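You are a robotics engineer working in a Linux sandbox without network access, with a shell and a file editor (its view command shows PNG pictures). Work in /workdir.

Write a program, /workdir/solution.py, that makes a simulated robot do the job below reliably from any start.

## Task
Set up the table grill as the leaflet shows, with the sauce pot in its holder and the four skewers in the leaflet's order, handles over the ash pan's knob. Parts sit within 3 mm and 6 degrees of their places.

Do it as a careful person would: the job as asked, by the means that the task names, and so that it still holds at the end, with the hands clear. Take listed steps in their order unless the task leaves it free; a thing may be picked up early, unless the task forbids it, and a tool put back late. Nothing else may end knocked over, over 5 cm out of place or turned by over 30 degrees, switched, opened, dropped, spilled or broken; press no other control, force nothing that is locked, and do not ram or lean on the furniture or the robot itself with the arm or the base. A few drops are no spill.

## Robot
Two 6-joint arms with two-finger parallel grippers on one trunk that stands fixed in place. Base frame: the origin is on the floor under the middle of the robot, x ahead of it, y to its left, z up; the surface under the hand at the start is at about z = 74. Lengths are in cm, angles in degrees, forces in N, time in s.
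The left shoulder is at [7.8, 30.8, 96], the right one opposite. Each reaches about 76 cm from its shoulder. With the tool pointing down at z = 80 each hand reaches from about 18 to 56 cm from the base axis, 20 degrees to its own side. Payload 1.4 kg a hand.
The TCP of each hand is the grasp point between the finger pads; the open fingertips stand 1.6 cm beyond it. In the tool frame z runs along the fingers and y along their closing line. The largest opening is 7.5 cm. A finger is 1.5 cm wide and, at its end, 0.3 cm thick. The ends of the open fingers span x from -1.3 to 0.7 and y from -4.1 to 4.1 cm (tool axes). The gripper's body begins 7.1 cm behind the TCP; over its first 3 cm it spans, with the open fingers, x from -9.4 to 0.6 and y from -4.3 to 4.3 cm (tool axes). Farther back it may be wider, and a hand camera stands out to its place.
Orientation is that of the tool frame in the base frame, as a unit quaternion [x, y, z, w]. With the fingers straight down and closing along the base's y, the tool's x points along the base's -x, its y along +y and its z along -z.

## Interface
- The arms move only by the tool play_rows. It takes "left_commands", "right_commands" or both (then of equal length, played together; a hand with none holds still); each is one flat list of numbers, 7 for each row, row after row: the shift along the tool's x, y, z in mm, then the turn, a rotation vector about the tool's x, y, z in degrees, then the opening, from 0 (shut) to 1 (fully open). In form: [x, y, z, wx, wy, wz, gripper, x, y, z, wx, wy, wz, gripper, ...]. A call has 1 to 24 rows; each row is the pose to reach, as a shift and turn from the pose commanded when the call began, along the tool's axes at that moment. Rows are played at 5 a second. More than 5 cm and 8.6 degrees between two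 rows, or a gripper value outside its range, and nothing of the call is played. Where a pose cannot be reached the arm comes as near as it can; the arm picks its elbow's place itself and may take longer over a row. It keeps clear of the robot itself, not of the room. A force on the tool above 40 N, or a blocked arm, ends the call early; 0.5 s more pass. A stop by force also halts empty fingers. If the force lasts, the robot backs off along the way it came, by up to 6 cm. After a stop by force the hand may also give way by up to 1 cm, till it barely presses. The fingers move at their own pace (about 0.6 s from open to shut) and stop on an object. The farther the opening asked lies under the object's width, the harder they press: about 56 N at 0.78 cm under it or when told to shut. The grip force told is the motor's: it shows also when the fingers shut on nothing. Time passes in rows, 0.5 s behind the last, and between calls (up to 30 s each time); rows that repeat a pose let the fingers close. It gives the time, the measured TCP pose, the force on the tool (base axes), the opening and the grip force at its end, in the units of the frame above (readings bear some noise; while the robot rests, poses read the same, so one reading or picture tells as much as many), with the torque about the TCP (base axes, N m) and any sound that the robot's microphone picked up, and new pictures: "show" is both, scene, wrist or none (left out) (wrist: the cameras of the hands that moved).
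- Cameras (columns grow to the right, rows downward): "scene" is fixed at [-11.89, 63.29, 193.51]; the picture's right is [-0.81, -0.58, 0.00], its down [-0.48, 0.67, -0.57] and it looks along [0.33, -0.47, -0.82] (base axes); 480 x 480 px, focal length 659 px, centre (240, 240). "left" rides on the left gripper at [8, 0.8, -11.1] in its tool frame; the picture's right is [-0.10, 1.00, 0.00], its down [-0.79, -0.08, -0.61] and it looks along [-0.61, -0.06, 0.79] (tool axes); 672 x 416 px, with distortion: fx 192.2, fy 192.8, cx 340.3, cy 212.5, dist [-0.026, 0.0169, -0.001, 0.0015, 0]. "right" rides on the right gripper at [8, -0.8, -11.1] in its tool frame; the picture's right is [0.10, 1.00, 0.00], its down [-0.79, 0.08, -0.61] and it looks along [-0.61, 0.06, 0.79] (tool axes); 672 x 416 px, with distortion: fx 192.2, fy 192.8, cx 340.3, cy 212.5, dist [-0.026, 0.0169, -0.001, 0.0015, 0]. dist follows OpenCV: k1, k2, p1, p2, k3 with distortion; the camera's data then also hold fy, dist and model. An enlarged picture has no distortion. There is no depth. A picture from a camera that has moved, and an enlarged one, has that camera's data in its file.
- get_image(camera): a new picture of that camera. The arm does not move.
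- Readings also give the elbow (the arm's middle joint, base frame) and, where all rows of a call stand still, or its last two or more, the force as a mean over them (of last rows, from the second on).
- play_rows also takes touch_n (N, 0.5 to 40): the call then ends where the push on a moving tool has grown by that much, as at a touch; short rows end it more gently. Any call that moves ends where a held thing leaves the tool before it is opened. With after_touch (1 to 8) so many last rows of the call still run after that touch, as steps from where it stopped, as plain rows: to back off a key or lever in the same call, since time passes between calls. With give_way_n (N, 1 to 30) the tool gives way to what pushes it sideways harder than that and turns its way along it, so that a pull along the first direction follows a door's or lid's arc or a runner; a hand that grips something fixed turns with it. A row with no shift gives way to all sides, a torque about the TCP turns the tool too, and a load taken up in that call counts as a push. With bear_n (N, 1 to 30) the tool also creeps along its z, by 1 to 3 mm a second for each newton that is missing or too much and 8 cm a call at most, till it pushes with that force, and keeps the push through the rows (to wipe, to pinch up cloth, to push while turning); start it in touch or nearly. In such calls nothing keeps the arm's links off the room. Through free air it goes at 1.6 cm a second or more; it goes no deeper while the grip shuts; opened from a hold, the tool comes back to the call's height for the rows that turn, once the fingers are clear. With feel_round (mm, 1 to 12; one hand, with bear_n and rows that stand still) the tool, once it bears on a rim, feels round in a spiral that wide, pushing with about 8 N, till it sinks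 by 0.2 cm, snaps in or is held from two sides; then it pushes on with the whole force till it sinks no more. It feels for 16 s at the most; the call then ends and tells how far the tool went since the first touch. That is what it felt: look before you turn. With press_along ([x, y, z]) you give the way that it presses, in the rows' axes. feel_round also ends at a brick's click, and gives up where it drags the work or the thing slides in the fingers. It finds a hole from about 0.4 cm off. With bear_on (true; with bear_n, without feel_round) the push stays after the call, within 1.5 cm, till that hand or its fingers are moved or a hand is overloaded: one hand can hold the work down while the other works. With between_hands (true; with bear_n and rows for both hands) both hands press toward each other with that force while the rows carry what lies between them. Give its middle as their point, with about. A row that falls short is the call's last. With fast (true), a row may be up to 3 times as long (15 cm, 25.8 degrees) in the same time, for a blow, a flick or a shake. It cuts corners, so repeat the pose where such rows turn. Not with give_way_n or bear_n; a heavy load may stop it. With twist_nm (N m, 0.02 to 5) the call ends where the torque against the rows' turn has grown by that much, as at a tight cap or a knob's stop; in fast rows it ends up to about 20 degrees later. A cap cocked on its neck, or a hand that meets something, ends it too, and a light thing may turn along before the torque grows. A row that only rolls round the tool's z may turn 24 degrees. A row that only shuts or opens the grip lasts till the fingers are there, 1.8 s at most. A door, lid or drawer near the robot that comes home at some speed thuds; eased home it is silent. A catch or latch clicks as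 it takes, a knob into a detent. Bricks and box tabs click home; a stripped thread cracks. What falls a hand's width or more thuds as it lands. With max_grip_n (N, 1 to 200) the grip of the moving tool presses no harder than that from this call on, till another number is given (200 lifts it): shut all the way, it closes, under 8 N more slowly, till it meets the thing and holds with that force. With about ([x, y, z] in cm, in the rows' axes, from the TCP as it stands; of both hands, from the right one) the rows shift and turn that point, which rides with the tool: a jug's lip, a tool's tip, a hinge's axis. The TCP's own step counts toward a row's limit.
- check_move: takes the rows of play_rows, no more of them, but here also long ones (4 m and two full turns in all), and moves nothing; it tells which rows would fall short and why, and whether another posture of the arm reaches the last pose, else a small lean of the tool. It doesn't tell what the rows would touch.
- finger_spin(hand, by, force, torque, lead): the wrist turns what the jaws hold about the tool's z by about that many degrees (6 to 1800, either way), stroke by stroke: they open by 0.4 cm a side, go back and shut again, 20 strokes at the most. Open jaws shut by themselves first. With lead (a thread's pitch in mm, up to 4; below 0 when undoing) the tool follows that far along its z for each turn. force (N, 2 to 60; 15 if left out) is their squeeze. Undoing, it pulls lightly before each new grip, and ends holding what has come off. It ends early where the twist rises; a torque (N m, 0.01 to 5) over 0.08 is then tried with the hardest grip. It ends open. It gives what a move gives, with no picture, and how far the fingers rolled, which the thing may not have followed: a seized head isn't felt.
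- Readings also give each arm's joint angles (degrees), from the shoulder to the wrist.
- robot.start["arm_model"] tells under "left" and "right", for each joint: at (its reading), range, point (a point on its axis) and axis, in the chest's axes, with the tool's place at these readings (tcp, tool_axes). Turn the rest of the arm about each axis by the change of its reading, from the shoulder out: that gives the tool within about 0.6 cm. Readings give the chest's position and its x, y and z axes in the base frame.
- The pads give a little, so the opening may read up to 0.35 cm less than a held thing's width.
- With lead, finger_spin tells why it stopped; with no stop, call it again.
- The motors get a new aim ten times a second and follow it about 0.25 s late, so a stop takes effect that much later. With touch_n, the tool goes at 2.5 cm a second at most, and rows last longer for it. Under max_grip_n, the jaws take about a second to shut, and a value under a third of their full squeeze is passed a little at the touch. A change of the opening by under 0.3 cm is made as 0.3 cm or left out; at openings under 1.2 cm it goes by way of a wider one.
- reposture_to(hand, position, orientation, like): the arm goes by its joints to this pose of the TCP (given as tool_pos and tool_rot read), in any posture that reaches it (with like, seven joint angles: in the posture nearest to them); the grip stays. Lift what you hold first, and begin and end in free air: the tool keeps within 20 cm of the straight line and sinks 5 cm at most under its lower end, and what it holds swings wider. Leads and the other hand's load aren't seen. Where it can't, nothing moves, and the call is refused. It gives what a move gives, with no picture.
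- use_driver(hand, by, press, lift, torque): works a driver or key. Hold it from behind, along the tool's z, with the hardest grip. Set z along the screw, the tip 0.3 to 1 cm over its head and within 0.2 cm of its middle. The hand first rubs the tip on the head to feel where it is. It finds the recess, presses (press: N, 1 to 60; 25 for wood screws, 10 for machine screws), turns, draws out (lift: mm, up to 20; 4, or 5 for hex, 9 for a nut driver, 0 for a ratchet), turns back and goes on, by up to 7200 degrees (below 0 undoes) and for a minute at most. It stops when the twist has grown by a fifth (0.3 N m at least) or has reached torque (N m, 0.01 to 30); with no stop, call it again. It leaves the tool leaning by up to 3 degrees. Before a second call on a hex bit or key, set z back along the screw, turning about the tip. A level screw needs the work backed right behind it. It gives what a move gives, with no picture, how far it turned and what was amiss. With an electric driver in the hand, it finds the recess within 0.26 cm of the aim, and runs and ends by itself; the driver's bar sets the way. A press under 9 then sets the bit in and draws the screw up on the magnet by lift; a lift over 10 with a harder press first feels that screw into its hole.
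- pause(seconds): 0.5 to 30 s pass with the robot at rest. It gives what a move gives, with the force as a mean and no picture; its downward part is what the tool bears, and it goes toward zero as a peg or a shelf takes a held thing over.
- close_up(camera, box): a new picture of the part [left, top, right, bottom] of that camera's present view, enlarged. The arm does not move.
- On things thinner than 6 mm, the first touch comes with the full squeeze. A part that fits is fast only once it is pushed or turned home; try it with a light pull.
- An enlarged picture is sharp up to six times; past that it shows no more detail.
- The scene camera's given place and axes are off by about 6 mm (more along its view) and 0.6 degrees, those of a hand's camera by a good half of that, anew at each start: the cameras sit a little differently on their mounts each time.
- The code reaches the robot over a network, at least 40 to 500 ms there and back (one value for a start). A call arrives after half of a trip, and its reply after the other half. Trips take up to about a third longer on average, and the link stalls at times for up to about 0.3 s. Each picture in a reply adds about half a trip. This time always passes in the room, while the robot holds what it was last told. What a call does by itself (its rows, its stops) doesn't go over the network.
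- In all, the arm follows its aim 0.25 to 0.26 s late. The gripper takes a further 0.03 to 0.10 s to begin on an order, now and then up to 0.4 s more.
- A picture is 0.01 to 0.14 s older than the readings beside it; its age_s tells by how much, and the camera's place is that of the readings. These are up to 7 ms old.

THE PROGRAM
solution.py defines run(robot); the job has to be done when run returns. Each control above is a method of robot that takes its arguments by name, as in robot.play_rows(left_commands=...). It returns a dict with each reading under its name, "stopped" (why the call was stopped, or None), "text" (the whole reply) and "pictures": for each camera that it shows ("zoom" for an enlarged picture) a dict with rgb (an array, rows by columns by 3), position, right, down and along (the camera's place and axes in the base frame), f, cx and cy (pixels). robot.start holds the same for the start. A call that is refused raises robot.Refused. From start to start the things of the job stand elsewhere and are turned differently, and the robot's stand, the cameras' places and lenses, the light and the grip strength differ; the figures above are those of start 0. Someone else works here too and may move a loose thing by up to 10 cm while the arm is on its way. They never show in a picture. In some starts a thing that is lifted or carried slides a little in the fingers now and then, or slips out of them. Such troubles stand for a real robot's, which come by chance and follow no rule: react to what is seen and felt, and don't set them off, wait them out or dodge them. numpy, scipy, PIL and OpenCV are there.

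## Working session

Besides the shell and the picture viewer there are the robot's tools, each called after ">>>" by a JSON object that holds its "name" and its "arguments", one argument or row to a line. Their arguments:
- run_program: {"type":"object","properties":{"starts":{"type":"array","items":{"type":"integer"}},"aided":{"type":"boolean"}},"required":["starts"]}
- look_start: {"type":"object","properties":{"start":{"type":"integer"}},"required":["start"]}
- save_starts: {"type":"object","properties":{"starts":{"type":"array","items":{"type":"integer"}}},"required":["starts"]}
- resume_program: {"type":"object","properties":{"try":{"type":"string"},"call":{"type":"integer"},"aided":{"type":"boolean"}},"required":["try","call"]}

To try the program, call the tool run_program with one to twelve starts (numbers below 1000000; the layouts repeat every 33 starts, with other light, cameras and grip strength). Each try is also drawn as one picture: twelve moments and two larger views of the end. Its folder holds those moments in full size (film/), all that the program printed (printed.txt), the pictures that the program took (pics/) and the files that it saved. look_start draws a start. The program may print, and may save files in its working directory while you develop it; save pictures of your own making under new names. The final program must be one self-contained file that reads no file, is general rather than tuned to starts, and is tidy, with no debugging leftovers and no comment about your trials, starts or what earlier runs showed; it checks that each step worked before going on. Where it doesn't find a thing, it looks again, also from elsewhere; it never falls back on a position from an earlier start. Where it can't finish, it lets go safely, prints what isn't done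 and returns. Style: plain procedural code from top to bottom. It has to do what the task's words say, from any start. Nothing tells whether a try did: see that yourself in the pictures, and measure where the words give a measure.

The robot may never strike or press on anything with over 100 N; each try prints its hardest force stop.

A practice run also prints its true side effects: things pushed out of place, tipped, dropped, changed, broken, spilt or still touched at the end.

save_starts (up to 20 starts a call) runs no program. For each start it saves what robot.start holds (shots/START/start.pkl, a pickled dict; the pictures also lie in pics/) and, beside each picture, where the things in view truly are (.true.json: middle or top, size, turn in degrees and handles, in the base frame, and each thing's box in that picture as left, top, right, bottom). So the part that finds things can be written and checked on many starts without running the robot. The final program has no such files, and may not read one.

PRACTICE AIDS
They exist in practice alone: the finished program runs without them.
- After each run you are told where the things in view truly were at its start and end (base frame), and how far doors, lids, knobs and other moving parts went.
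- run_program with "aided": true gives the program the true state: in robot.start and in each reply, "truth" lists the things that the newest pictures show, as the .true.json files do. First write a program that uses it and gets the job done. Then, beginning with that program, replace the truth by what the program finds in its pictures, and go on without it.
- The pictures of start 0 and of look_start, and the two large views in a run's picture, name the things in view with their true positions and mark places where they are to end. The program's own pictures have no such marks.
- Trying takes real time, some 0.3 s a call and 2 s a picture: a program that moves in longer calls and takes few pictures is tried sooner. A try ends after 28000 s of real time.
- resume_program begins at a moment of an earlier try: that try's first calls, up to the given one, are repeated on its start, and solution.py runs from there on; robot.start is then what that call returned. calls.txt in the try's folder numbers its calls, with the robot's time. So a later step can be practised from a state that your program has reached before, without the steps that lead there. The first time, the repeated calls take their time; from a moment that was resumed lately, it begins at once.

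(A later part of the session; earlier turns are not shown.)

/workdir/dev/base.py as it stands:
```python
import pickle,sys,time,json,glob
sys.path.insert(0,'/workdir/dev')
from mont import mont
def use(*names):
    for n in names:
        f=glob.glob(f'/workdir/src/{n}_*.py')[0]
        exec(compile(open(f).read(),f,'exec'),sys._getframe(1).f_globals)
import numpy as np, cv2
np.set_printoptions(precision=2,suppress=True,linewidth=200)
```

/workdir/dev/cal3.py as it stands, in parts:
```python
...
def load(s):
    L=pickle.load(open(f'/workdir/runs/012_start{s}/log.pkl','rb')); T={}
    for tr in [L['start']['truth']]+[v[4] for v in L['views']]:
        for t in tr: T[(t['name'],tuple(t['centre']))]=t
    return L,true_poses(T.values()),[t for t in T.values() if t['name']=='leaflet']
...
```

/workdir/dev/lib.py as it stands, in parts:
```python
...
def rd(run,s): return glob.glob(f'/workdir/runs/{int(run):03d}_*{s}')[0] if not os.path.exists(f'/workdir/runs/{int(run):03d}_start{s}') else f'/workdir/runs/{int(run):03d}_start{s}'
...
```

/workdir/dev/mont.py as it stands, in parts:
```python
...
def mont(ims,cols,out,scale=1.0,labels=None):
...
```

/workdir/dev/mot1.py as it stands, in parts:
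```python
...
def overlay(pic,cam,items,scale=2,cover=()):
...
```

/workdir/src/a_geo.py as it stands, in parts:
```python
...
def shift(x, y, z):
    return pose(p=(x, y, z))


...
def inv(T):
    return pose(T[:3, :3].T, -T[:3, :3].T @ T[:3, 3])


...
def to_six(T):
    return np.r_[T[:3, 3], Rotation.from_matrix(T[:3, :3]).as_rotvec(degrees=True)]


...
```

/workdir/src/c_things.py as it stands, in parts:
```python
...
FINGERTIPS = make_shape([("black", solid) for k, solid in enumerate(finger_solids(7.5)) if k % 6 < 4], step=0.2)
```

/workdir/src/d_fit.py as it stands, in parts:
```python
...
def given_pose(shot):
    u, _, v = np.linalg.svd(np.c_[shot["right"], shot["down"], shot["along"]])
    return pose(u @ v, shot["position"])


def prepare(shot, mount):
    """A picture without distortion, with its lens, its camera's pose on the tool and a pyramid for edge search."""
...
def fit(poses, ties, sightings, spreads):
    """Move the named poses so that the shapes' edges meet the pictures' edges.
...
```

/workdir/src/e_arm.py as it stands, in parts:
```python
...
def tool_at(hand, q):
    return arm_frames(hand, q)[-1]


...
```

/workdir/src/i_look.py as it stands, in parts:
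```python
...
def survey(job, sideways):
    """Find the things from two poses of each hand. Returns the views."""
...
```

View /workdir/view/a.png

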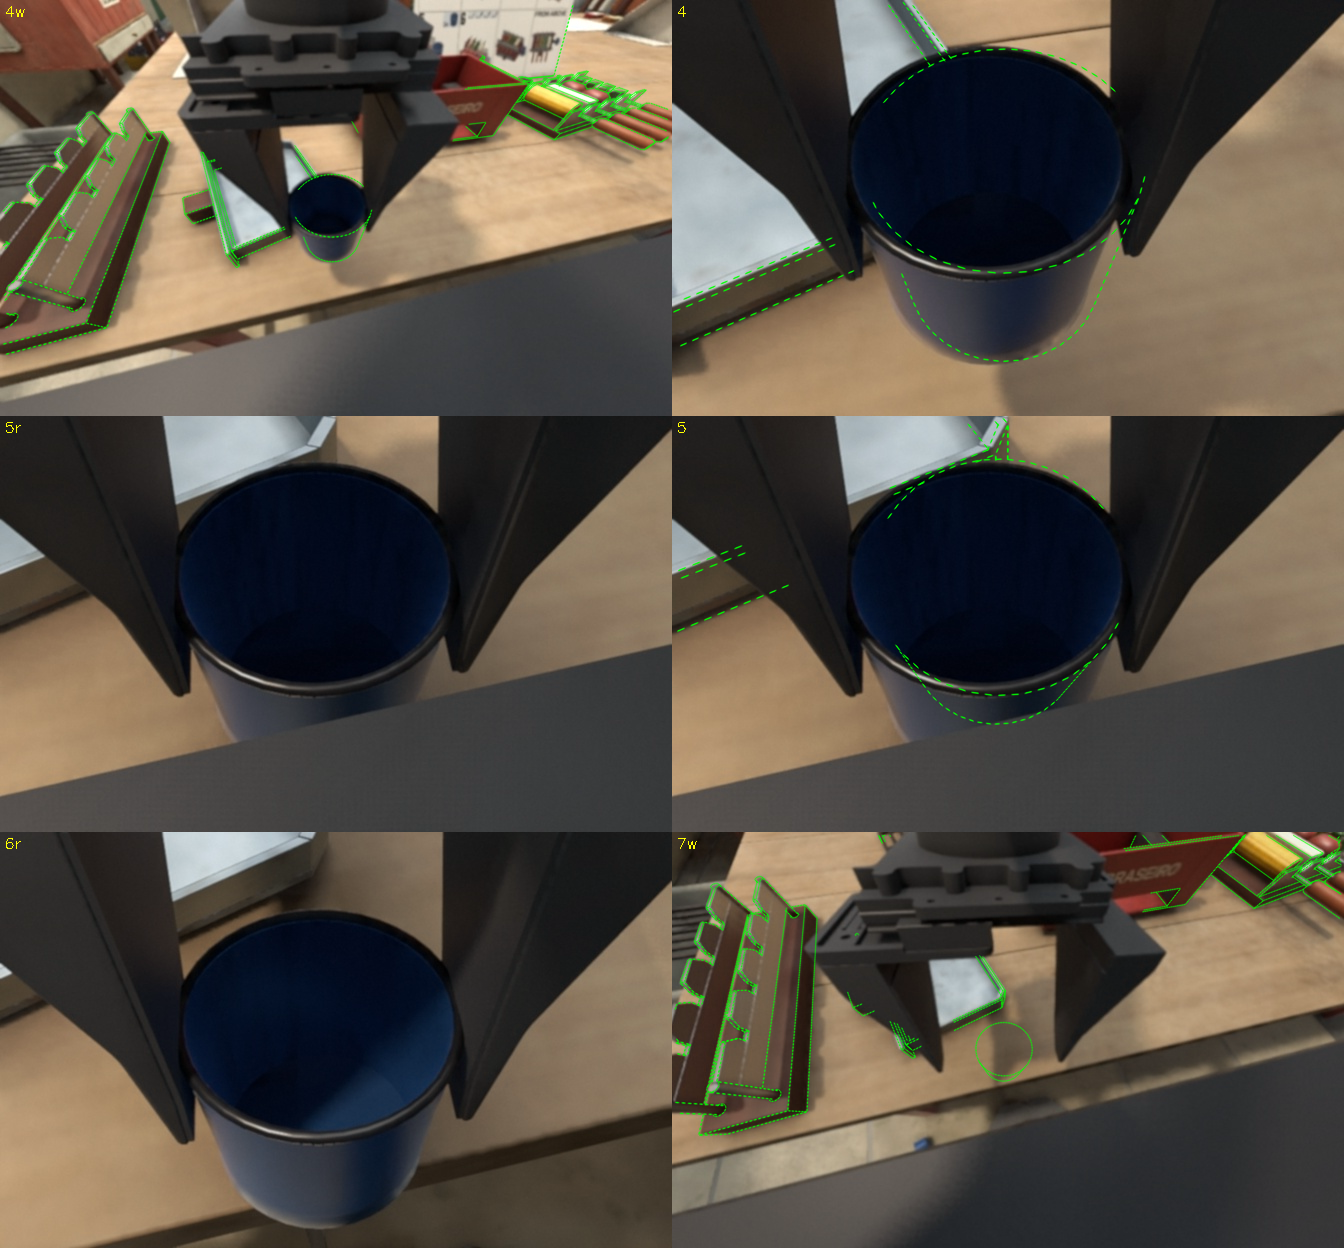

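```bash
cd /workdir && grep -h "mount" runs/03[012]_*/trace.txt | sed -E 's/.*mount (left|right) +\[ *([^ ]+) +([^ ]+) +([^ ]+).*tips.: \(np.float64\(([0-9.]{4}).*/\1 \2 \3 \4 s\5/' | paste - - | paste <(ls -d runs/03[012]_* | cut -c6-) -; grep "SLID" runs/03[012]_*/trace.txt | sed 's/runs.//; s/.trace.txt//' | cut -c1-150; grep -n "FINGERTIPS" -B1 -A3 src/c_things.py
```

```text
030_start10	left 0.15 0.05 0.23 s0.48	right 0.39 -0.09 -0.12 s0.48
030_start11	left 0.03 -0.26 0.14 s0.50	right -0.4 0.43 0.41 s0.46
030_start13	left -0.09 0.22 -0.32 s0.43	right 0.24 -0.12 -0.3 s0.50
030_start15	left 0.25 -0.07 -0.29 s0.45	right -0.05 -0.07 0.07 s0.48
030_start17	left 0.22 -0.15 -0.05 s0.51	right 0.12 0.4 -0.26 s0.43
030_start18	left 0.11 0.06 -0.19 s0.51	right -0.05 -0.32 0.34 s0.49
030_start19	left 0.17 -0.16 0.19 s0.50	right 0.37 0.03 -0.16 s0.49
030_start20	left 0.19 0.24 -0.54 s0.38	right 0.1 0.11 -0.19 s0.49
030_start23	left 0.15 -0.04 -0.16 s0.46	right 0.14 0.27 -0.12 s0.46
030_start61	left 0.28 0.06 -0.54 s0.31	right 0.65 -0.14 -0.21 s0.51
031_start13	left -0.09 0.22 -0.31 s0.43	right 0.24 -0.12 -0.29 s0.50
031_start17	left 0.22 -0.15 -0.04 s0.51	right 0.13 0.4 -0.26 s0.42
031_start19	left 0.17 -0.16 0.19 s0.50	right 0.36 0.03 -0.16 s0.48
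031_start20	left 0.19 0.24 -0.53 s0.37	right 0.1 0.11 -0.19 s0.48
031_start25	left 0.04 0.02 -0.48 s0.43	right -0.15 0.12 0.09 s0.43
031_start26	left 0.46 -0.04 -0.65 s0.40	right -0.22 -0.03 -0.09 s0.51
031_start30	left -0.17 -0.16 -0.14 s0.51	right 0.58 0.07 -0.1 s0.50
031_start32	left 0.02 -0.31 0.15 s0.43	right 0.57 0.09 -0.34 s0.45
032_start100	left 0.34 -0.04 -0.52 s0.44	right 0.26 -0.12 -0.31 s0.47
032_start101	left 0.51 0.04 -0.11 s0.50	right -0.28 -0.12 0.32 s0.47
032_start102	left 0.36 0.24 -0.1 s0.47	right 0.3 0.25 -0.25 s0.50
032_start103	left -0.39 -0.03 0.22 s0.45	right 0.77 0.01 0.07 s0.47
032_start104	left -0.12 0.31 0.44 s0.47	right -0.23 -0.21 0.24 s0.49
032_start105	left 0.47 -0.28 -0.11 s0.47	right 0.15 0.29 0.18 s0.51
032_start106	left 0.04 -0.29 -0.25 s0.46	right 0.58 -0.3 -0.15 s0.42
032_start107	left 0.16 0.27 0.02 s0.29	right 0.14 -0.04 0.39 s0.45
032_start108	left -0.01 0.01 -0.2 s0.50	right 0.01 0.18 0.12 s0.49
032_start111	left 0.11 0.27 -0.14 s0.33	right 0.01 0.4 0.4 s0.43
032_start113	left 0.16 0.2 -0.22 s0.46	right 0.47 -0.18 0.08 s0.49
032_start99	left 0.35 -0. 0.17 s0.27	right -0.12 0.1 -0.05 s0.48
030_start10:[241 619 659]   SLID grate [0.4  0.6  0.39 0.35] [ 0.   -0.03  0.13 -0.53 -1.89 -0.18]
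030_start10:[524 1251 1306]   SLID pepper [0.44 0.65 0.42 0.46] [ 0.06  0.01 -0.08 -0.02  4.75 -0.06]
030_start15:[126 302 390]   SLID ash pan [0.28 0.61 0.3  0.29] [ 0.25 -0.    0.96  0.86 -0.88 -1.02]
030_start15:[204 478 546]   SLID grate [0.42 0.8  0.42 0.38] [ 0.3  -0.    0.45  0.3  -3.12 -0.3 ]
030_start19:[123 314 378]   SLID ash pan [0.64 0.7  0.55 0.7 ] [ 0.05  0.02  0.63  0.12 -2.73  0.24]
030_start20:[230 556 609]   SLID grate [0.61 0.69 0.69 0.61] [-0.48  0.01  0.45 -0.09 -0.82 -0.2 ]
030_start20:[283 678 728]   SLID first rail [0.49 0.53 0.34 0.29] [-0.14  0.03  0.21  0.18 -0.91  0.25]
030_start23:[134 344 437]   SLID ash pan [0.56 0.69 0.48 0.39] [-0.23  0.    0.17  0.31  0.17 -0.12]
030_start23:[312 728 809]   SLID second rail [0.56 0.78 0.58 0.41] [ 0.53  0.01 -0.51  0.07 -1.12  0.17]
030_start61:[250 655 686]   SLID maize [ 0.4   0.79  0.73 -0.03] [0.67 0.01 0.32 0.06 4.38 0.08]
031_start17:[265 595 587]   SLID grate [0.48 0.63 0.37 0.56] [-0.49  0.02  0.37  0.1  -4.69  0.1 ]
031_start17:[272 616 608]   SLID grate [0.43 0.62 0.52 0.45] [ 0.29 -0.01  0.54  0.12 -0.32  0.12]
031_start17:[314 692 684]   SLID first rail [0.38 0.7  0.52 0.39] [ 0.61 -0.01  1.25 -0.03 -2.43  0.09]
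031_start17:[418 906 899]   SLID pot [0.66 0.76 0.75 0.75] [ 0.03  0.01 -0.38 -0.04 -3.81  0.02]
031_start17:[498 1082 1035]   SLID sausage [0.55 0.69 0.44 0.39] [-0.02  0.01  0.05  0.    2.57  0.01]
031_start17:[502 1087 1043]   SLID sausage [0.56 0.68 0.23 0.4 ] [-0.01  0.01 -0.   -0.01  2.47 -0.06]
031_start25:[118 285 324]   SLID ash pan [0.58 0.65 0.41 0.4 ] [ 0.02  0.05  0.44  0.02 -1.51  0.02]
031_start25:[329 731 724]   SLID second rail [0.36 0.67 0.46 0.41] [ 0.45  0.01  0.63 -0.05 -1.22  0.06]
031_start25:[448 994 947]   SLID sausage [0.41 0.63 0.44 0.53] [ 0.38  0.01 -0.56  0.02 -3.07  0.05]
031_start25:[572 1264 1167]   SLID maize [0.25 0.3  0.52 0.21] [ 0.7   0.01 -1.36  0.02  4.95 -0.02]
031_start25:[613 1354 1247]   SLID pepper [0.44 0.56 0.36 0.3 ] [-0.02  0.02  0.05 -0.02  4.35  0.08]
031_start25:[618 1366 1260]   SLID pepper [0.34 0.52 0.35 0.24] [-0.04  0.   -0.02 -0.    5.38  0.11]
031_start26:[360 924 790]   SLID grate [0.47 0.73 0.53 0.35] [ 0.26  0.01  0.17 -0.2  -0.64 -0.04]
031_start26:[609 1477 1261]   SLID maize [0.25 0.68 0.45 0.34] [ 0.27  0.01 -1.    0.02 10.58  0.  ]
031_start26:[724 1739 1491]   SLID cheese [0.41 0.66 0.4  0.42] [ 0.04  0.01 -0.08  0.05  5.21  0.01]
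031_start30:[165 468 474]   SLID ash pan [0.6  0.67 0.61 0.18] [-0.21  0.02  0.15  0.41 -0.02  0.41]
031_start30:[231 617 603]   SLID grate [0.36 0.76 0.31 0.41] [ 0.19 -0.01  0.47 -0.32 -1.85  0.24]
031_start30:[428 1099 1035]   SLID sausage [0.56 0.69 0.52 0.35] [-0.05  0.    0.04  0.    2.75  0.09]
031_start32:[341 888 863]   SLID second rail [0.49 0.65 0.5  0.3 ] [ 0.45 -0.01 -0.35  0.1  -1.01  0.07]
031_start32:[526 1346 1249]   SLID maize [0.54 0.65 0.43 0.31] [ 0.22  0.01 -0.48  0.02  2.13 -0.02]
032_start100:[125 297 364]   SLID ash pan [0.38 0.54 0.49 0.41] [-0.09  0.07  1.29 -0.42  0.27 -0.47]
032_start100:[417 928 999]   SLID sausage [0.66 0.71 0.41 0.38] [ 0.06 -0.   -0.28  0.    1.78 -0.06]
032_start101:[103 236 276]   SLID ash pan [0.53 0.64 0.31 0.29] [-0.28 -0.    0.14  0.48 -0.12 -0.06]
032_start101:[215 488 516]   SLID grate [0.41 0.53 0.43 0.49] [-0.24 -0.04  0.33 -0.25 -2.17  0.3 ]
032_start101:[222 508 539]   SLID grate [0.59 0.64 0.59 0.53] [-0.9   0.03  0.94 -0.09  0.03 -0.17]
032_start103:[81 228 291]   SLID ash pan [0.58 0.68 0.38 0.42] [-0.02  0.01  0.5  -0.   -1.   -0.17]
032_start103:[296 711 774]   SLID grate [0.56 0.77 0.5  0.42] [ 0.11  0.05  0.39  0.12 -1.63  0.21]
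032_start103:[410 958 1032]   SLID second rail [0.49 0.77 0.48 0.44] [ 0.22 -0.    0.05  0.04  4.3  -0.01]
032_start103:[505 1172 1243]   SLID sausage [0.43 0.71 0.41 0.5 ] [-0.04  0.03  0.02 -0.02  4.95  0.12]
032_start103:[542 1247 1322]   SLID maize [0.42 0.69 0.52 0.45] [-0.04  0.01 -0.18  0.    4.95  0.11]
032_start103:[636 1442 1539]   SLID cheese [0.6  0.72 0.45 0.46] [-0.    0.01  0.01  0.    3.42  0.04]
032_start104:[278 665 726]   SLID grate [0.45 0.65 0.59 0.37] [ 0.4   0.06  0.19 -0.13 -1.08 -0.23]
032_start104:[324 754 837]   SLID first rail [0.66 0.71 0.51 0.4 ] [ 0.36 -0.01  0.06 -0.09 -2.55 -0.17]
032_start104:[370 846 942]   SLID second rail [0.59 0.73 0.59 0.43] [ 0.51  0.   -0.5  -0.11  0.15 -0.06]
032_start104:[550 1224 1335]   SLID pepper [0.4  0.61 0.33 0.32] [-0.03  0.01 -0.02 -0.02  4.14  0.06]
032_start105:[553 1222 1307]   SLID maize [0.43 0.73 0.34 0.41] [-0.03 -0.   -0.18  0.01  5.9  -0.02]
032_start105:[559 1237 1327]   SLID maize [0.59 0.78 0.53 0.39] [-0.02  0.01  0.06 -0.02  3.19 -0.08]
032_start108:[120 332 393]   SLID ash pan [0.51 0.67 0.36 0.3 ] [ 0.13 -0.    0.43 -0.81 -1.81  0.52]
032_start108:[204 544 595]   SLID grate [0.45 0.63 0.43 0.4 ] [ 0.28  0.02  0.2  -0.1  -0.58  0.05]
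032_start108:[257 661 720]   SLID first rail [0.47 0.71 0.43 0.39] [ 0.12 -0.01  0.67 -0.2  -1.18 -0.29]
032_start108:[372 931 1007]   SLID pot [0.57 0.77 0.74 0.56] [ 0.39  0.   -0.39 -0.03 -1.99  0.01]
032_start108:[524 1267 1336]   SLID pepper [0.52 0.63 0.36 0.47] [-0.    0.02 -0.11 -0.01  3.78  0.03]
032_start111:[248 600 699]   SLID ash pan [0.56 0.66 0.32 0.4 ] [ 0.03  0.09 -0.28 -0.38  0.81 -0.16]
032_start111:[340 805 915]   SLID grate [0.49 0.56 0.3  0.43] [ 0.01  0.13  0.6  -0.64 -1.44 -0.11]
032_start111:[627 1376 1675]   SLID pot [0.54 0.74 0.73 0.7 ] [  0.38   0.01   0.54  -0.06 -10.53   0.03]
032_start111:[706 1549 1847]   SLID sausage [0.4  0.63 0.29 0.25] [ 0.28  0.02 -0.59  0.02  2.01  0.16]
032_start99:[50 146 274]   SLID pot [0.4  0.51 0.45 0.39] [ -0.95   0.01   1.08  -0.02 -14.79  -0.01]
119-CAMERA_SOLIDS = [box(7.7, 9.9, -2, 2, -13.2, -11), box(-1.5, 7.7, -1.2, 1.2, -13.2, -11.6)]
120:FINGERTIPS = make_shape([("black", solid) for k, solid in enumerate(finger_solids(7.5)) if k % 6 < 4], step=0.2)
```

```bash
cd /workdir && ls runs/032_start99/pics | head -30; grep -n close_up runs/032_start99/calls.txt | head -12; cat runs/032_start99/pics/$(ls runs/032_start99/pics | grep json | head -1) | head -c 700; cat src/d_fit.py | sed -n 1,183p
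```

```text
000_left.json
000_left.png
000_right.json
000_right.png
000_scene.json
000_scene.png
006_zoom.json
006_zoom.png
007_zoom.json
007_zoom.png
008_zoom.json
008_zoom.png
012_zoom.json
012_zoom.png
013_zoom.json
013_zoom.png
014_zoom.json
014_zoom.png
023_zoom.json
023_zoom.png
024_zoom.json
024_zoom.png
025_zoom.json
025_zoom.png
029_zoom.json
029_zoom.png
030_zoom.json
030_zoom.png
031_zoom.json
031_zoom.png
4:4 13.9 s close_up
5:5 14.1 s close_up
6:6 14.4 s close_up
9:9 22.6 s close_up
10:10 22.8 s close_up
11:11 23.1 s close_up
17:17 41.9 s close_up
18:18 42.1 s close_up
19:19 42.4 s close_up
22:22 50.5 s close_up
23:23 50.8 s close_up
24:24 51.0 s close_up
{"position": [21.06, 42.35, 109.73], "right": [0.0858, 0.9963, 0.001], "down": [0.7983, -0.0693, 0.5982], "along": [0.5962, -0.0505, -0.8013], "f": 192.2, "cx": 340.3, "cy": 212.5, "fy": 192.8, "dist": [-0.026, 0.0169, -0.001, 0.0015, 0], "model": "radial", "age_s": 0.026}# ---------------------------------------------------------------- fitting shapes to the edges in pictures

def given_pose(shot):
    u, _, v = np.linalg.svd(np.c_[shot["right"], shot["down"], shot["along"]])
    return pose(u @ v, shot["position"])


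def prepare(shot, mount):
    """A picture without distortion, with its lens, its camera's pose on the tool and a pyramid for edge search."""
    rgb, f, cx, cy = shot["rgb"], shot["f"], shot["cx"] - 0.5, shot["cy"] - 0.5
    if "dist" in shot:
        lens, f = np.array([[f, 0, cx], [0, shot["fy"], cy], [0, 0, 1]]), 1.1 * f
        ideal = np.array([[f, 0, cx], [0, f, cy], [0, 0, 1]])
        grid = cv2.initUndistortRectifyMap(lens, np.array(shot["dist"]), None, ideal, rgb.shape[1::-1], cv2.CV_32FC1)
        rgb = cv2.remap(rgb, *grid, cv2.INTER_LINEAR, borderMode=cv2.BORDER_REPLICATE)
    tone = rgb.astype(np.float32)
    return {"rgb": rgb, "f": f, "centre": np.array([cx, cy]), "mount": mount, "size": np.array(rgb.shape[1::-1]),
            "tones": [cv2.GaussianBlur(tone, (0, 0), s) for s in (0.8, 1.6, 3.2)]}


def project(picture, seen):
    """Pixels of points given in the camera's axes."""
    return picture["f"] * seen[..., :2] / np.maximum(seen[..., 2:], 0.5) + picture["centre"]


def in_frame(picture, seen, border=3):
    pixels = project(picture, seen)
    return (seen[..., 2] > 1.5) & np.all((pixels > border) & (pixels < picture["size"] - 1 - border), -1)


def sample(image, pixels):
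    grid = pixels.reshape(-1, pixels.shape[-2], 2).astype(np.float32)
    parts = [cv2.remap(image, grid[i:i + 30000], None, cv2.INTER_LINEAR, borderMode=cv2.BORDER_REPLICATE)
             for i in range(0, len(grid), 30000)]
    return np.concatenate(parts).reshape(pixels.shape[:-1] + image.shape[2:])


def hidden(eye, points, blockers, slack=0.08):
    """Which points are hidden from the eye by one of the (shape, pose) pairs."""
    result = np.zeros(len(points), bool)
    rays = points - eye
    lengths = np.linalg.norm(rays, axis=1)
    for shape, T in blockers:
        middle = carry(T, shape["middle"]) - eye
        reach = np.clip(rays @ middle / lengths ** 2, 0, 1)
        near = np.flatnonzero(~result & (np.linalg.norm(rays * reach[:, None] - middle, axis=1) < shape["radius"]))
        if len(near):
            planes = shape["planes"].astype(np.float32)
            start = planes[:, :3] @ carry(inv(T), eye).astype(np.float32) + planes[:, 3] + 0.01
            rate = (rays[near] @ T[:3, :3]).astype(np.float32) @ planes[:, :3].T
            rate[np.abs(rate) < 1e-6] = 1e-6
            t = -start / rate
            enter = np.maximum.reduceat(np.where(rate < 0, t, 0), shape["starts"], 1)
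            leave = np.minimum.reduceat(np.where(rate > 0, t, 1), shape["starts"], 1)
            result[near] = np.any(enter < np.minimum(leave, 1 - slack / lengths[near, None]), 1)
    return result


def edges_in_view(picture, camera, shape, T, blockers):
    """Indices of the shape's edge points that the picture should show."""
    eye = carry(inv(T), camera[:3, 3])
    rays = unit(eye - shape["points"])
    a, b = np.sum(rays * shape["n1"], 1), np.sum(rays * shape["n2"], 1)
    shown = (a * b < 0) | (shape["sharp"] & (a > 0) & (b > 0))
    shown &= np.abs(np.sum(rays * shape["runs"], 1)) < 0.985
    index = np.flatnonzero(shown & in_frame(picture, carry(inv(camera) @ T, shape["points"])))
    return index[~hidden(camera[:3, 3], carry(T, shape["points"][index]), [(shape, T)] + list(blockers))]


def edge_lines(picture, V, shape, index):
    """Pixel, direction and length in the picture of each edge point; V is the shape's pose in the camera."""
    seen = carry(V, shape["points"][index])
    pixels = project(picture, seen)
    runs = (project(picture, seen + 0.01 * shape["runs"][index] @ V[:3, :3].T) - pixels) * 100
    return seen, pixels, unit(runs), np.linalg.norm(runs, axis=1) * shape["lengths"][index]


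def edge_strength(image, pixels, runs, offsets, stride):
    """The step in colour across each pixel's run at these offsets, and the brightness there."""
    across = runs[:, ::-1] * [1, -1]
    steps = np.r_[offsets[0] - stride, offsets, offsets[-1] + stride]
    line = pixels[:, None] + across[:, None] * steps[:, None]
    a, b, c = (sample(image, line + runs[:, None] * k * stride) for k in (-1.5, 0, 1.5))
    mean = (a + b + c) / 3
    strength = np.linalg.norm(mean[:, 2:] - mean[:, :-2], axis=2)
    strength = np.maximum(strength - 0.7 * np.linalg.norm(c - a, axis=2)[:, 1:-1], 0)
    return strength, mean[:, 1:-1].mean(2) + 25


def find_edges(picture, pixels, runs, spread):
    """For each pixel the offset across its run to the likeliest edge, and how much that edge counts."""
    level = 0 if spread < 3.5 else 1 if spread < 9 else 2
    stride = 2.0 ** level
    offsets = np.arange(-np.ceil(2.5 * spread / stride) - 1, np.ceil(2.5 * spread / stride) + 2) * stride
    g, light = edge_strength(picture["tones"][level], pixels, runs, offsets, stride)
    before, here, after = g[:, :-2], g[:, 1:-1], g[:, 2:]
    exact = offsets[1:-1] + stride * np.clip(0.5 * (after - before) / np.maximum(2 * here - before - after, 1e-6), -1, 1)
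    worth = (here >= before) * (here > after) * here ** 2 / (here ** 2 + (0.1 * light[:, 1:-1]) ** 2)
    worth *= np.exp(-0.5 * (exact / spread) ** 2)
    best = worth.argmax(1)
    rows = np.arange(len(best))
    return exact[rows, best], worth[rows, best]


def fit(poses, ties, sightings, spreads):
    """Move the named poses so that the shapes' edges meet the pictures' edges.

    ties: (a, b, pose of b in a, its six uncertainties); a is None for the base frame.
    sightings: (picture, name of the tool that took it, name of a thing, its shape, (shape, name) pairs that may hide it).
    spreads: how far to search in each round, in cm at the thing.
    Returns the poses, and for each thing the share of its edges that are matched and their length in pixels.
    """
    poses, names = dict(poses), list(poses)
    slot = {name: slice(6 * i, 6 * i + 6) for i, name in enumerate(names)}
    shown = {}
    for turn, spread in enumerate(spreads):
        H, g = np.eye(6 * len(names)) * 1e-6, np.zeros(6 * len(names))
        matched = {}
        for a, b, T, sigma in ties:
            now = poses[b] if a is None else inv(poses[a]) @ poses[b]
            J = np.zeros((6, len(g)))
            J[:, slot[b]] = np.eye(6)
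            if a is not None:
                back = inv(now)
                J[:3, slot[a]] = -np.c_[back[:3, :3], np.radians(np.cross(back[:3, 3], back[:3, :3].T).T)]
                J[3:, slot[a]] = -np.c_[np.zeros((3, 3)), back[:3, :3]]
            J /= np.array(sigma)[:, None]
            H += J.T @ J
            g += J.T @ (to_six(inv(now) @ T) / sigma)
        for k, (picture, eye, name, shape, cover) in enumerate(sightings):
            camera = poses[eye] @ picture["mount"]
            if turn % 4 == 0:
                shown[k] = edges_in_view(picture, camera, shape, poses[name], [(s, poses[n]) for s, n in cover])
            if len(shown[k]) < 5:
                continue
            V = inv(camera) @ poses[name]
            seen, pixels, runs, lengths = edge_lines(picture, V, shape, shown[k])
            scale = picture["f"] / np.maximum(seen[:, 2], 2.0)
            reach = float(np.clip(spread * np.median(scale), 1.0, 24.0))
            offset, worth = find_edges(picture, pixels, runs, reach)
            across = runs[:, ::-1] * [1, -1]
            pull = np.c_[across, -np.sum(across * seen[:, :2], 1) / np.maximum(seen[:, 2], 2.0)] * scale[:, None]
            own, back = pull @ V[:3, :3], -pull @ picture["mount"][:3, :3].T
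            J = np.c_[own, np.radians(np.cross(shape["points"][shown[k]], own)),
                      back, np.radians(np.cross(carry(picture["mount"], seen), back))]
            weight = worth * lengths / scale / 4 / ((0.3 + 0.25 * reach) ** 2 + (0.06 * scale) ** 2)
            both = np.r_[slot[name], slot[eye]]
            H[np.ix_(both, both)] += J.T @ (J * weight[:, None])
            g[both] += J.T @ (weight * offset)
            matched[name] = matched.get(name, 0) + np.array([worth @ lengths, lengths.sum()])
        step = np.linalg.solve(H, g)
        for name in names:
            poses[name] = poses[name] @ from_six(step[slot[name]])
    return poses, {name: (m[0] / m[1], m[1]) for name, m in matched.items()}


def edge_maps(picture, level):
    """For eight directions of an edge, how much of such an edge lies at or near each pixel."""
    if ("maps", level) not in picture:
        tone, stride = picture["tones"][level], 2 ** level
        gx, gy = (cv2.Sobel(tone, cv2.CV_32F, a, b)[::stride, ::stride] * stride / 4 for a, b in ((1, 0), (0, 1)))
        light = tone[::stride, ::stride].mean(2) + 25
        maps = []
        for angle in np.arange(8) * np.pi / 8:
            c, s = np.float32(np.cos(angle)), np.float32(np.sin(angle))
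            g = np.maximum(np.linalg.norm(gy * c - gx * s, axis=2) - np.linalg.norm(gx * c + gy * s, axis=2), 0) / light
            g = g ** 2 / (g ** 2 + 0.15 ** 2)
            maps.append(g - 0.5 * cv2.GaussianBlur(g, (0, 0), 4))
        picture["maps", level] = np.pad(maps, ((0, 0), (1, 1), (1, 1)))
    return picture["maps", level]


def edge_scores(picture, level, seen, runs):
    """The edge maps' values under points in the camera's axes, which run in the given directions."""
    maps = edge_maps(picture, level)
    pixels = project(picture, seen)
    along = runs[..., :2] * seen[..., 2:] - seen[..., :2] * runs[..., 2:]
    bins = np.rint(np.arctan2(along[..., 1], along[..., 0]) * 8 / np.pi).astype(int) % 8
    cells = np.clip(np.rint(pixels / 2 ** level + 1), 0, np.array(maps.shape[:0:-1]) - 1).astype(int)
    return maps[bins, cells[..., 1], cells[..., 0]]


# Mean and spread of brightness, red over green and green over blue (logarithms), against the table's wood.
```

```bash
cd /workdir/dev && cat > tips.py <<'E'
from lib import *
import json
def shot(d,n):
    s=json.load(open(f'{d}/pics/{n}.json')); s['rgb']=cv2.imread(f'{d}/pics/{n}.png')[...,::-1].copy(); return s
def tips_of(d):
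    z=sorted(os.path.basename(f)[:-5] for f in glob.glob(d+'/pics/*_zoom.json'))[:12]
    st,vs,tr=pickle.load(open(d+'/survey.pkl','rb')); out={}
    for h,ks,i in (('left',(2,5),0),('right',(8,11),1)):
        shots=[shot(d,z[k]) for k in ks]
        # given mount from the view's reading
        v=vs[0][i]; M=inv(tool_at(h,v['joints']))@given_pose(shots[0])
        out[h]=(shots,M,st['mount'][h])
    return out
if __name__=='__main__':
    ims=[];lab=[]
    for run,s in [(32,99),(32,107),(32,111),(32,108)]:
        shots,M,L=tips_of(rd(run,s))['left']; print(to_six(inv(M)@L))
        for sh in shots:
            p=prepare(sh,L); ims.append(overlay(p,L,[(FINGERTIPS,np.eye(4))],1,[])[::-1,::-1]); lab.append(str(s))
    mont(ims,2,'/workdir/view/a.png',1,lab)
E
./py tips.py
```

```text
[-0.01 -0.01 -0.02  0.04 -0.06  0.06]
[ 0.04 -0.01  0.    0.02  0.07  0.04]
[ 0.01 -0.06 -0.02  0.13  0.02  0.02]
[-0.03 -0.11  0.16 -0.1   0.03 -0.01]
```

View /workdir/view/a.png

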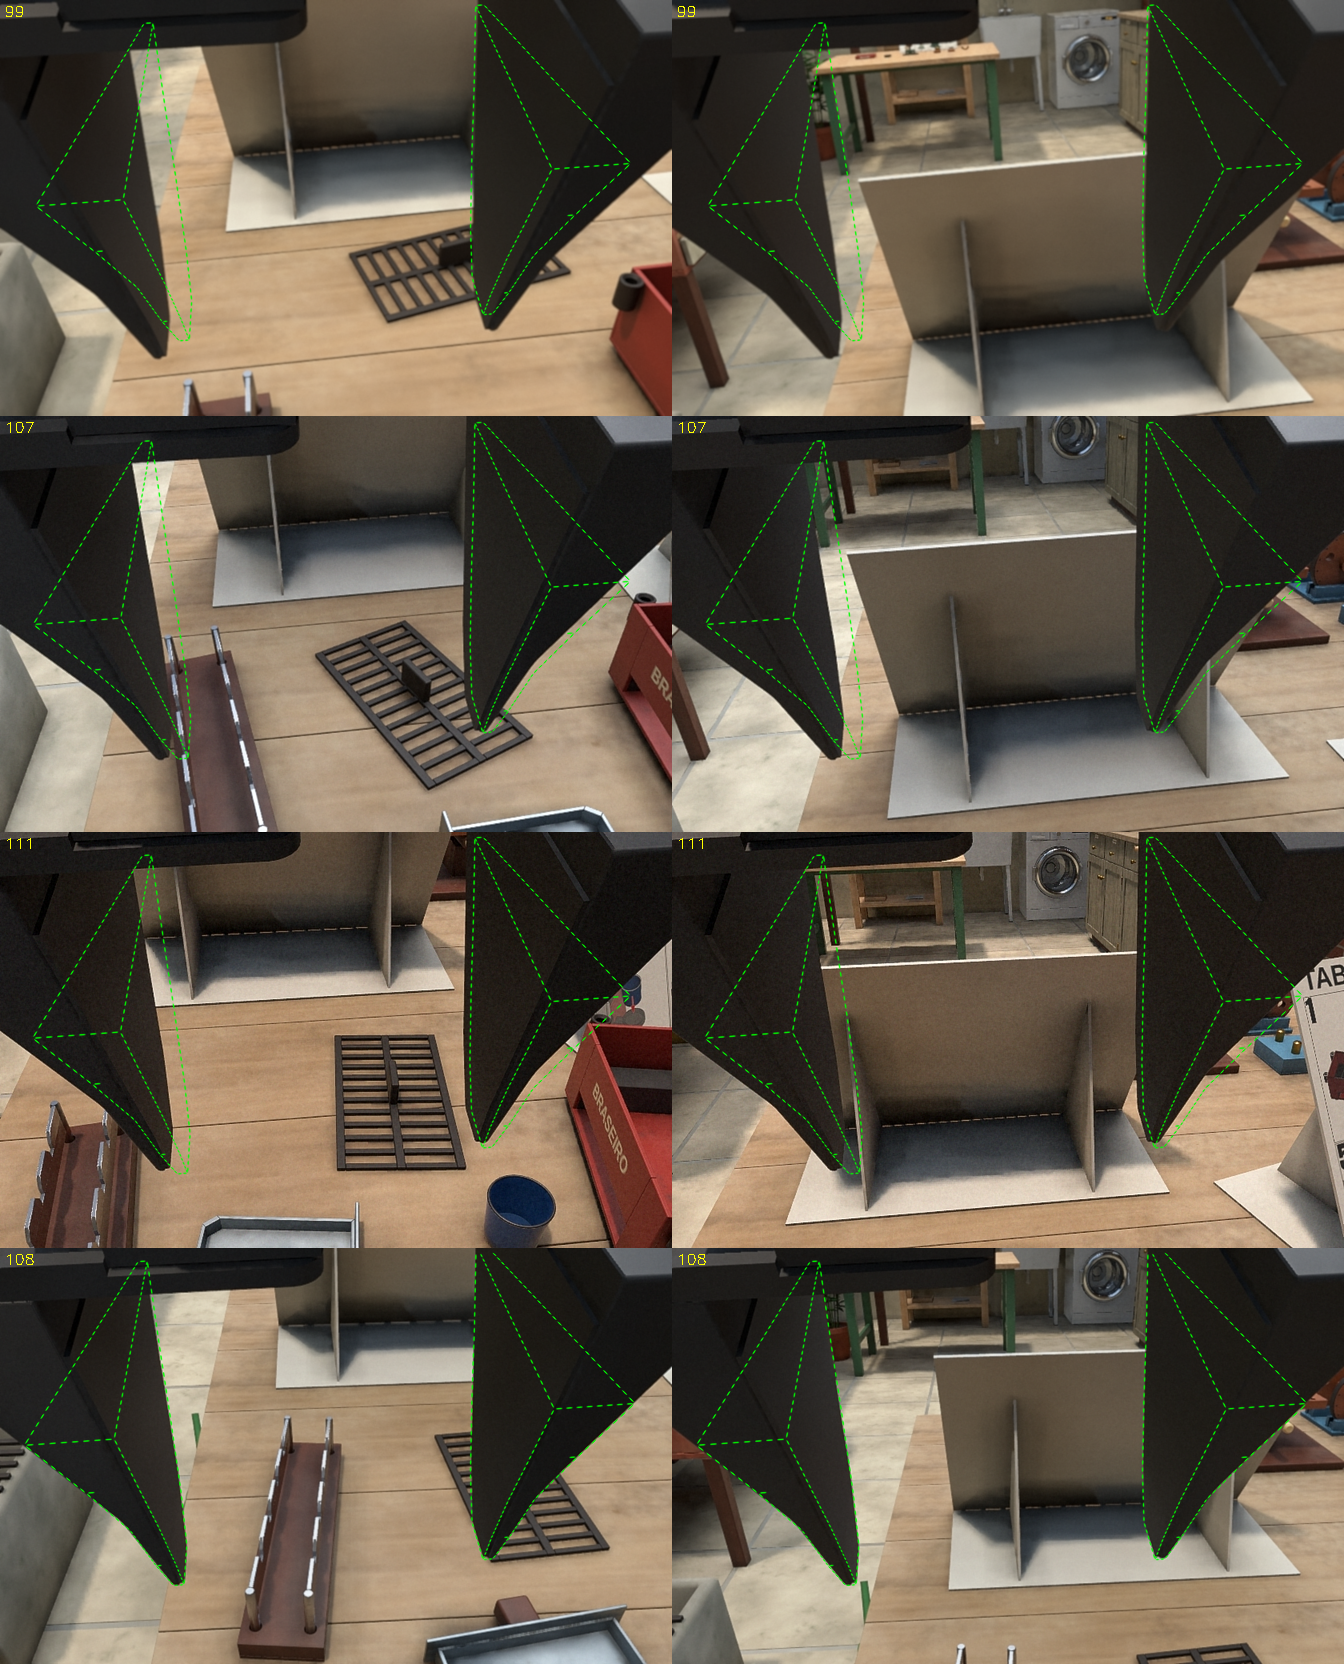

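```bash
cd /workdir/dev && sed -n 1,80p ../src/b_shape.py && cat > /tmp/a.py <<'E'
from tips import *
import time
F=dict(FINGERTIPS); keep=F['points'][:,2]>-3.9
for k in ('points','runs','lengths','n1','n2','sharp'): F[k]=F[k][keep]
F['sharp']=F['sharp']&False
for d in sorted(glob.glob('/workdir/runs/03[012]_*')):
    o=d[-12:]
    for h,(shots,M,L) in tips_of(d).items():
        pics=[prepare(s,M) for s in shots]; t=time.time()
        ties = [(None, "tool", np.eye(4), [0.001] * 6), (None, "tips", np.eye(4), (0.4, 0.4, 0.4, 0.05, 0.05, 0.05))]
        R=[fit({"tool": np.eye(4), "tips": shift(*s)}, ties, [(p, "tool", "tips", F, ()) for p in pics],(0.3, 0.25, 0.2, 0.15, 0.1, 0.07, 0.05,0.05)) for s in itertools.product((-0.5,0,0.5),repeat=3)]
        sh=np.array([r[1]['tips'][0] for r in R]); P,S=R[sh.argmax()]
        o+=f" | {h} {P['tips'][:3,3]} {sh.max():.2f} n{(sh>sh.max()-0.02).sum()} old {(M@inv(L))[:3,3]}"
    print(o,'%.1f'%(time.time()-t))
E
./py /tmp/a.py
```

```text
# ---------------------------------------------------------------- shapes, made of convex prisms

def prism(outline, a, b, axis=2, scale=1.0):
    """A convex outline drawn out from a to b along an axis; its far end may be scaled."""
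    outline = np.array(outline, float)
    far = outline.mean(0) + (outline - outline.mean(0)) * scale
    return np.array([np.insert(outline, axis, a, 1), np.insert(far, axis, b, 1)])


def box(x0, x1, y0, y1, z0, z1):
    return prism([(x0, y0), (x1, y0), (x1, y1), (x0, y1)], z0, z1)


def rod(u, v, radius, a, b, axis=2, scale=1.0, sides=20):
    t = np.arange(sides) * 2 * np.pi / sides
    return prism(np.c_[u + radius * np.cos(t), v + radius * np.sin(t)], a, b, axis, scale)


def wall(p, q, thick, z0, z1):
    """An upright wall on the left of the line from p to q."""
    p, q = np.array(p, float), np.array(q, float)
    n = unit(np.array([p[1] - q[1], q[0] - p[0]])) * thick
    return prism([p, q, q + n, p + n], z0, z1)


def faces_of(solid):
    low, high = solid
    normals = np.cross(np.roll(low, -1, 0) - low, high - low)
    caps = [np.cross(end[1] - end[0], end[2] - end[0]) for end in solid]
    normals, anchors = unit(np.vstack([normals, caps])), np.vstack([low, low[0], high[0]])
    normals *= np.sign(np.sum(normals * (anchors - solid.mean((0, 1))), 1))[:, None]
    return np.c_[normals, -np.sum(normals * anchors, 1)]


def depth_outside(shape, points):
    """How far points lie outside a shape (never more than the true distance; below 0 inside)."""
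    side = points @ shape["planes"][:, :3].T + shape["planes"][:, 3]
    return np.maximum.reduceat(side, shape["starts"], 1).min(1)


def hull(solids):
    planes = [faces_of(s) for s in solids]
    corners = np.vstack([s.reshape(-1, 3) for s in solids])
    middle = (corners.min(0) + corners.max(0)) / 2
    return {"planes": np.vstack(planes), "starts": np.cumsum([0] + [len(p) for p in planes[:-1]]), "corners": corners,
            "middle": middle, "radius": np.linalg.norm(corners - middle, axis=1).max()}


def make_shape(parts, rings=(), step=0.35):
    """parts: (colour, solid) pairs; rings: solids of which only the top outline shows, like the mouth of a hole."""
    shape = hull([solid for _, solid in parts])
    rows = []
    for colour, solid in list(parts) + [("", r) for r in rings]:
        normals, n = faces_of(solid)[:, :3], solid.shape[1]
        for i in range(n):
            j = (i + 1) % n
            edges = [(solid[1, i], solid[1, j], normals[i], normals[n + 1])]
            if colour:
                edges += [(solid[0, i], solid[0, j], normals[i], normals[n]),
                          (solid[0, j], solid[1, j], normals[i], normals[j])]
            for a, b, n1, n2 in edges:
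                length = np.linalg.norm(b - a)
                count = int(np.ceil(length / step - 1e-6))
                for t in (np.arange(count) + 0.5) / count:
                    rows.append(np.r_[a + (b - a) * t, unit(b - a), n1 if colour else n2, n2, length / count,
                                      not colour or n1 @ n2 < 0.8])
    rows = np.array(rows)
    p, n1, n2 = rows[:, :3], rows[:, 6:9], rows[:, 9:12]
    along1, along2 = unit(n2 - n1 * np.sum(n1 * n2, 1)[:, None]), unit(n1 - n2 * np.sum(n1 * n2, 1)[:, None])
    buried = depth_outside(shape, p + 0.03 * unit(n1 + n2)) < 0
    covered1 = depth_outside(shape, p + 0.03 * (n1 - along1)) < 0
    covered2 = depth_outside(shape, p + 0.03 * (n2 - along2)) < 0
    rows[covered1, 6:9], rows[covered2, 9:12] = n2[covered1], n1[covered2]
    rows = rows[np.where(buried, covered1 != covered2, ~(covered1 | covered2))]
    shape.update(points=rows[:, :3], runs=rows[:, 3:6], n1=rows[:, 6:9], n2=rows[:, 9:12], lengths=rows[:, 12],
                 sharp=rows[:, 13] > 0, parts=parts, bulk=[solid for _, solid in parts],
                 outline=rows[:, 12] @ np.maximum(rows[:, 13], 0.15) / 2)
    return shape


/030_start10 | left [0.14 0.02 0.29] 0.85 n22 old [0.14 0.03 0.27] | right [ 0.44 -0.12 -0.12] 0.86 n10 old [ 0.44 -0.12 -0.1 ] 0.4
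/030_start11 | left [-0.02 -0.28  0.16] 0.88 n18 old [-0.02 -0.27  0.14] | right [-0.38  0.45  0.48] 0.82 n12 old [-0.35  0.44  0.4 ] 0.4
/030_start13 | left [-0.09  0.25 -0.43] 0.84 n16 old [-0.11  0.24 -0.32] | right [ 0.23 -0.14 -0.35] 0.86 n13 old [ 0.22 -0.15 -0.3 ] 0.4
/030_start15 | left [ 0.24 -0.11 -0.38] 0.80 n17 old [ 0.23 -0.11 -0.31] | right [-0.03 -0.11  0.01] 0.80 n19 old [-0.02 -0.11  0.01] 0.4
/030_start17 | left [ 0.17 -0.15 -0.01] 0.89 n17 old [ 0.17 -0.15 -0.  ] | right [ 0.16  0.41 -0.35] 0.77 n10 old [ 0.15  0.41 -0.28] 0.4
/030_start18 | left [ 0.11  0.07 -0.23] 0.83 n14 old [ 0.1   0.07 -0.17] | right [-0.02 -0.34  0.41] 0.86 n17 old [-0.02 -0.35  0.38] 0.4
/030_start19 | left [ 0.14 -0.14  0.22] 0.86 n17 old [ 0.14 -0.14  0.19] | right [ 0.41 -0.05 -0.22] 0.88 n10 old [ 0.4  -0.04 -0.2 ] 0.4
/030_start20 | left [ 0.15  0.23 -0.73] 0.86 n12 old [-0.08 -0.02 -0.02] | right [ 0.08  0.16 -0.22] 0.85 n16 old [ 0.08  0.16 -0.2 ] 0.4
/030_start23 | left [ 0.11 -0.01 -0.21] 0.79 n23 old [ 0.1  -0.02 -0.17] | right [ 0.16  0.24 -0.14] 0.78 n17 old [ 0.16  0.25 -0.12] 0.4
/030_start61 | left [ 0.3   0.06 -0.88] 0.85 n11 old [-0.06  0.    0.03] | right [ 0.72 -0.15 -0.3 ] 0.89 n4 old [ 0.71 -0.15 -0.23] 0.3
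/031_start13 | left [-0.09  0.25 -0.43] 0.84 n17 old [-0.11  0.24 -0.31] | right [ 0.24 -0.12 -0.37] 0.86 n12 old [ 0.23 -0.13 -0.31] 0.4
/031_start17 | left [ 0.21 -0.19 -0.02] 0.89 n16 old [ 0.2  -0.18 -0.01] | right [ 0.16  0.42 -0.37] 0.78 n9 old [ 0.15  0.41 -0.31] 0.4
/031_start19 | left [ 0.13 -0.16  0.19] 0.86 n17 old [ 0.13 -0.16  0.16] | right [ 0.4  -0.04 -0.24] 0.86 n13 old [ 0.4  -0.04 -0.22] 0.4
/031_start20 | left [ 0.17  0.25 -0.69] 0.88 n14 old [-0.05  0.01  0.02] | right [ 0.09  0.09 -0.22] 0.85 n15 old [ 0.09  0.09 -0.2 ] 0.3
/031_start25 | left [ 0.07  0.05 -0.57] 0.88 n13 old [ 0.05  0.05 -0.46] | right [-0.11  0.05  0.13] 0.75 n19 old [-0.11  0.05  0.12] 0.3
/031_start26 | left [ 0.43 -0.05 -0.77] 0.72 n9 old [ 0.41 -0.06 -0.65] | right [-0.24 -0.   -0.16] 0.85 n12 old [-0.24 -0.01 -0.15] 0.4
/031_start30 | left [-0.15 -0.2  -0.18] 0.88 n16 old [-0.15 -0.2  -0.17] | right [ 0.56  0.06 -0.12] 0.88 n11 old [ 0.55  0.06 -0.1 ] 0.4
/031_start32 | left [ 0.03 -0.32  0.19] 0.70 n17 old [ 0.04 -0.3   0.16] | right [ 0.56  0.06 -0.41] 0.82 n9 old [ 0.55  0.07 -0.36] 0.4
032_start100 | left [ 0.34 -0.04 -0.63] 0.80 n15 old [ 0.33 -0.05 -0.5 ] | right [ 0.31 -0.12 -0.34] 0.85 n12 old [ 0.3  -0.12 -0.29] 0.3
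032_start101 | left [ 0.49  0.07 -0.1 ] 0.86 n13 old [ 0.49  0.07 -0.1 ] | right [-0.22 -0.14  0.35] 0.83 n23 old [-0.21 -0.14  0.32] 0.3
032_start102 | left [ 0.33  0.25 -0.13] 0.88 n16 old [ 0.33  0.25 -0.11] | right [ 0.33  0.26 -0.31] 0.86 n14 old [ 0.32  0.26 -0.26] 0.4
032_start103 | left [-0.45 -0.05  0.27] 0.75 n15 old [-0.44 -0.04  0.25] | right [0.78 0.01 0.17] 0.80 n4 old [0.78 0.   0.11] 0.4
032_start104 | left [-0.16  0.26  0.46] 0.86 n18 old [-0.15  0.27  0.43] | right [-0.22 -0.21  0.27] 0.79 n17 old [-0.2  -0.21  0.22] 0.4
032_start105 | left [ 0.47 -0.32 -0.13] 0.78 n12 old [ 0.46 -0.31 -0.11] | right [0.15 0.32 0.21] 0.85 n14 old [0.16 0.32 0.19] 0.3
032_start106 | left [ 0.03 -0.31 -0.26] 0.79 n18 old [ 0.03 -0.31 -0.22] | right [ 0.68 -0.26 -0.28] 0.87 n11 old [ 0.66 -0.26 -0.17] 0.3
032_start107 | left [ 0.27  0.3  -0.48] 0.85 n15 old [-0.   -0.06 -0.01] | right [ 0.15 -0.04  0.47] 0.82 n17 old [ 0.16 -0.04  0.43] 0.4
032_start108 | left [ 0.03  0.03 -0.21] 0.87 n24 old [ 0.03  0.03 -0.18] | right [0.02 0.17 0.1 ] 0.83 n18 old [0.02 0.17 0.09] 0.3
032_start111 | left [ 0.1   0.3  -0.54] 0.86 n12 old [-0.08 -0.03 -0.04] | right [0.07 0.36 0.54] 0.80 n16 old [0.09 0.34 0.44] 0.3
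032_start113 | left [ 0.11  0.22 -0.37] 0.88 n18 old [ 0.09  0.21 -0.25] | right [ 0.44 -0.2   0.07] 0.86 n12 old [ 0.44 -0.19  0.05] 0.3
/032_start99 | left [ 0.84  0.34 -0.72] 0.84 n8 old [-0.02  0.02  0.  ] | right [-0.11  0.08  0.  ] 0.83 n22 old [-0.11  0.09  0.01] 0.3
```

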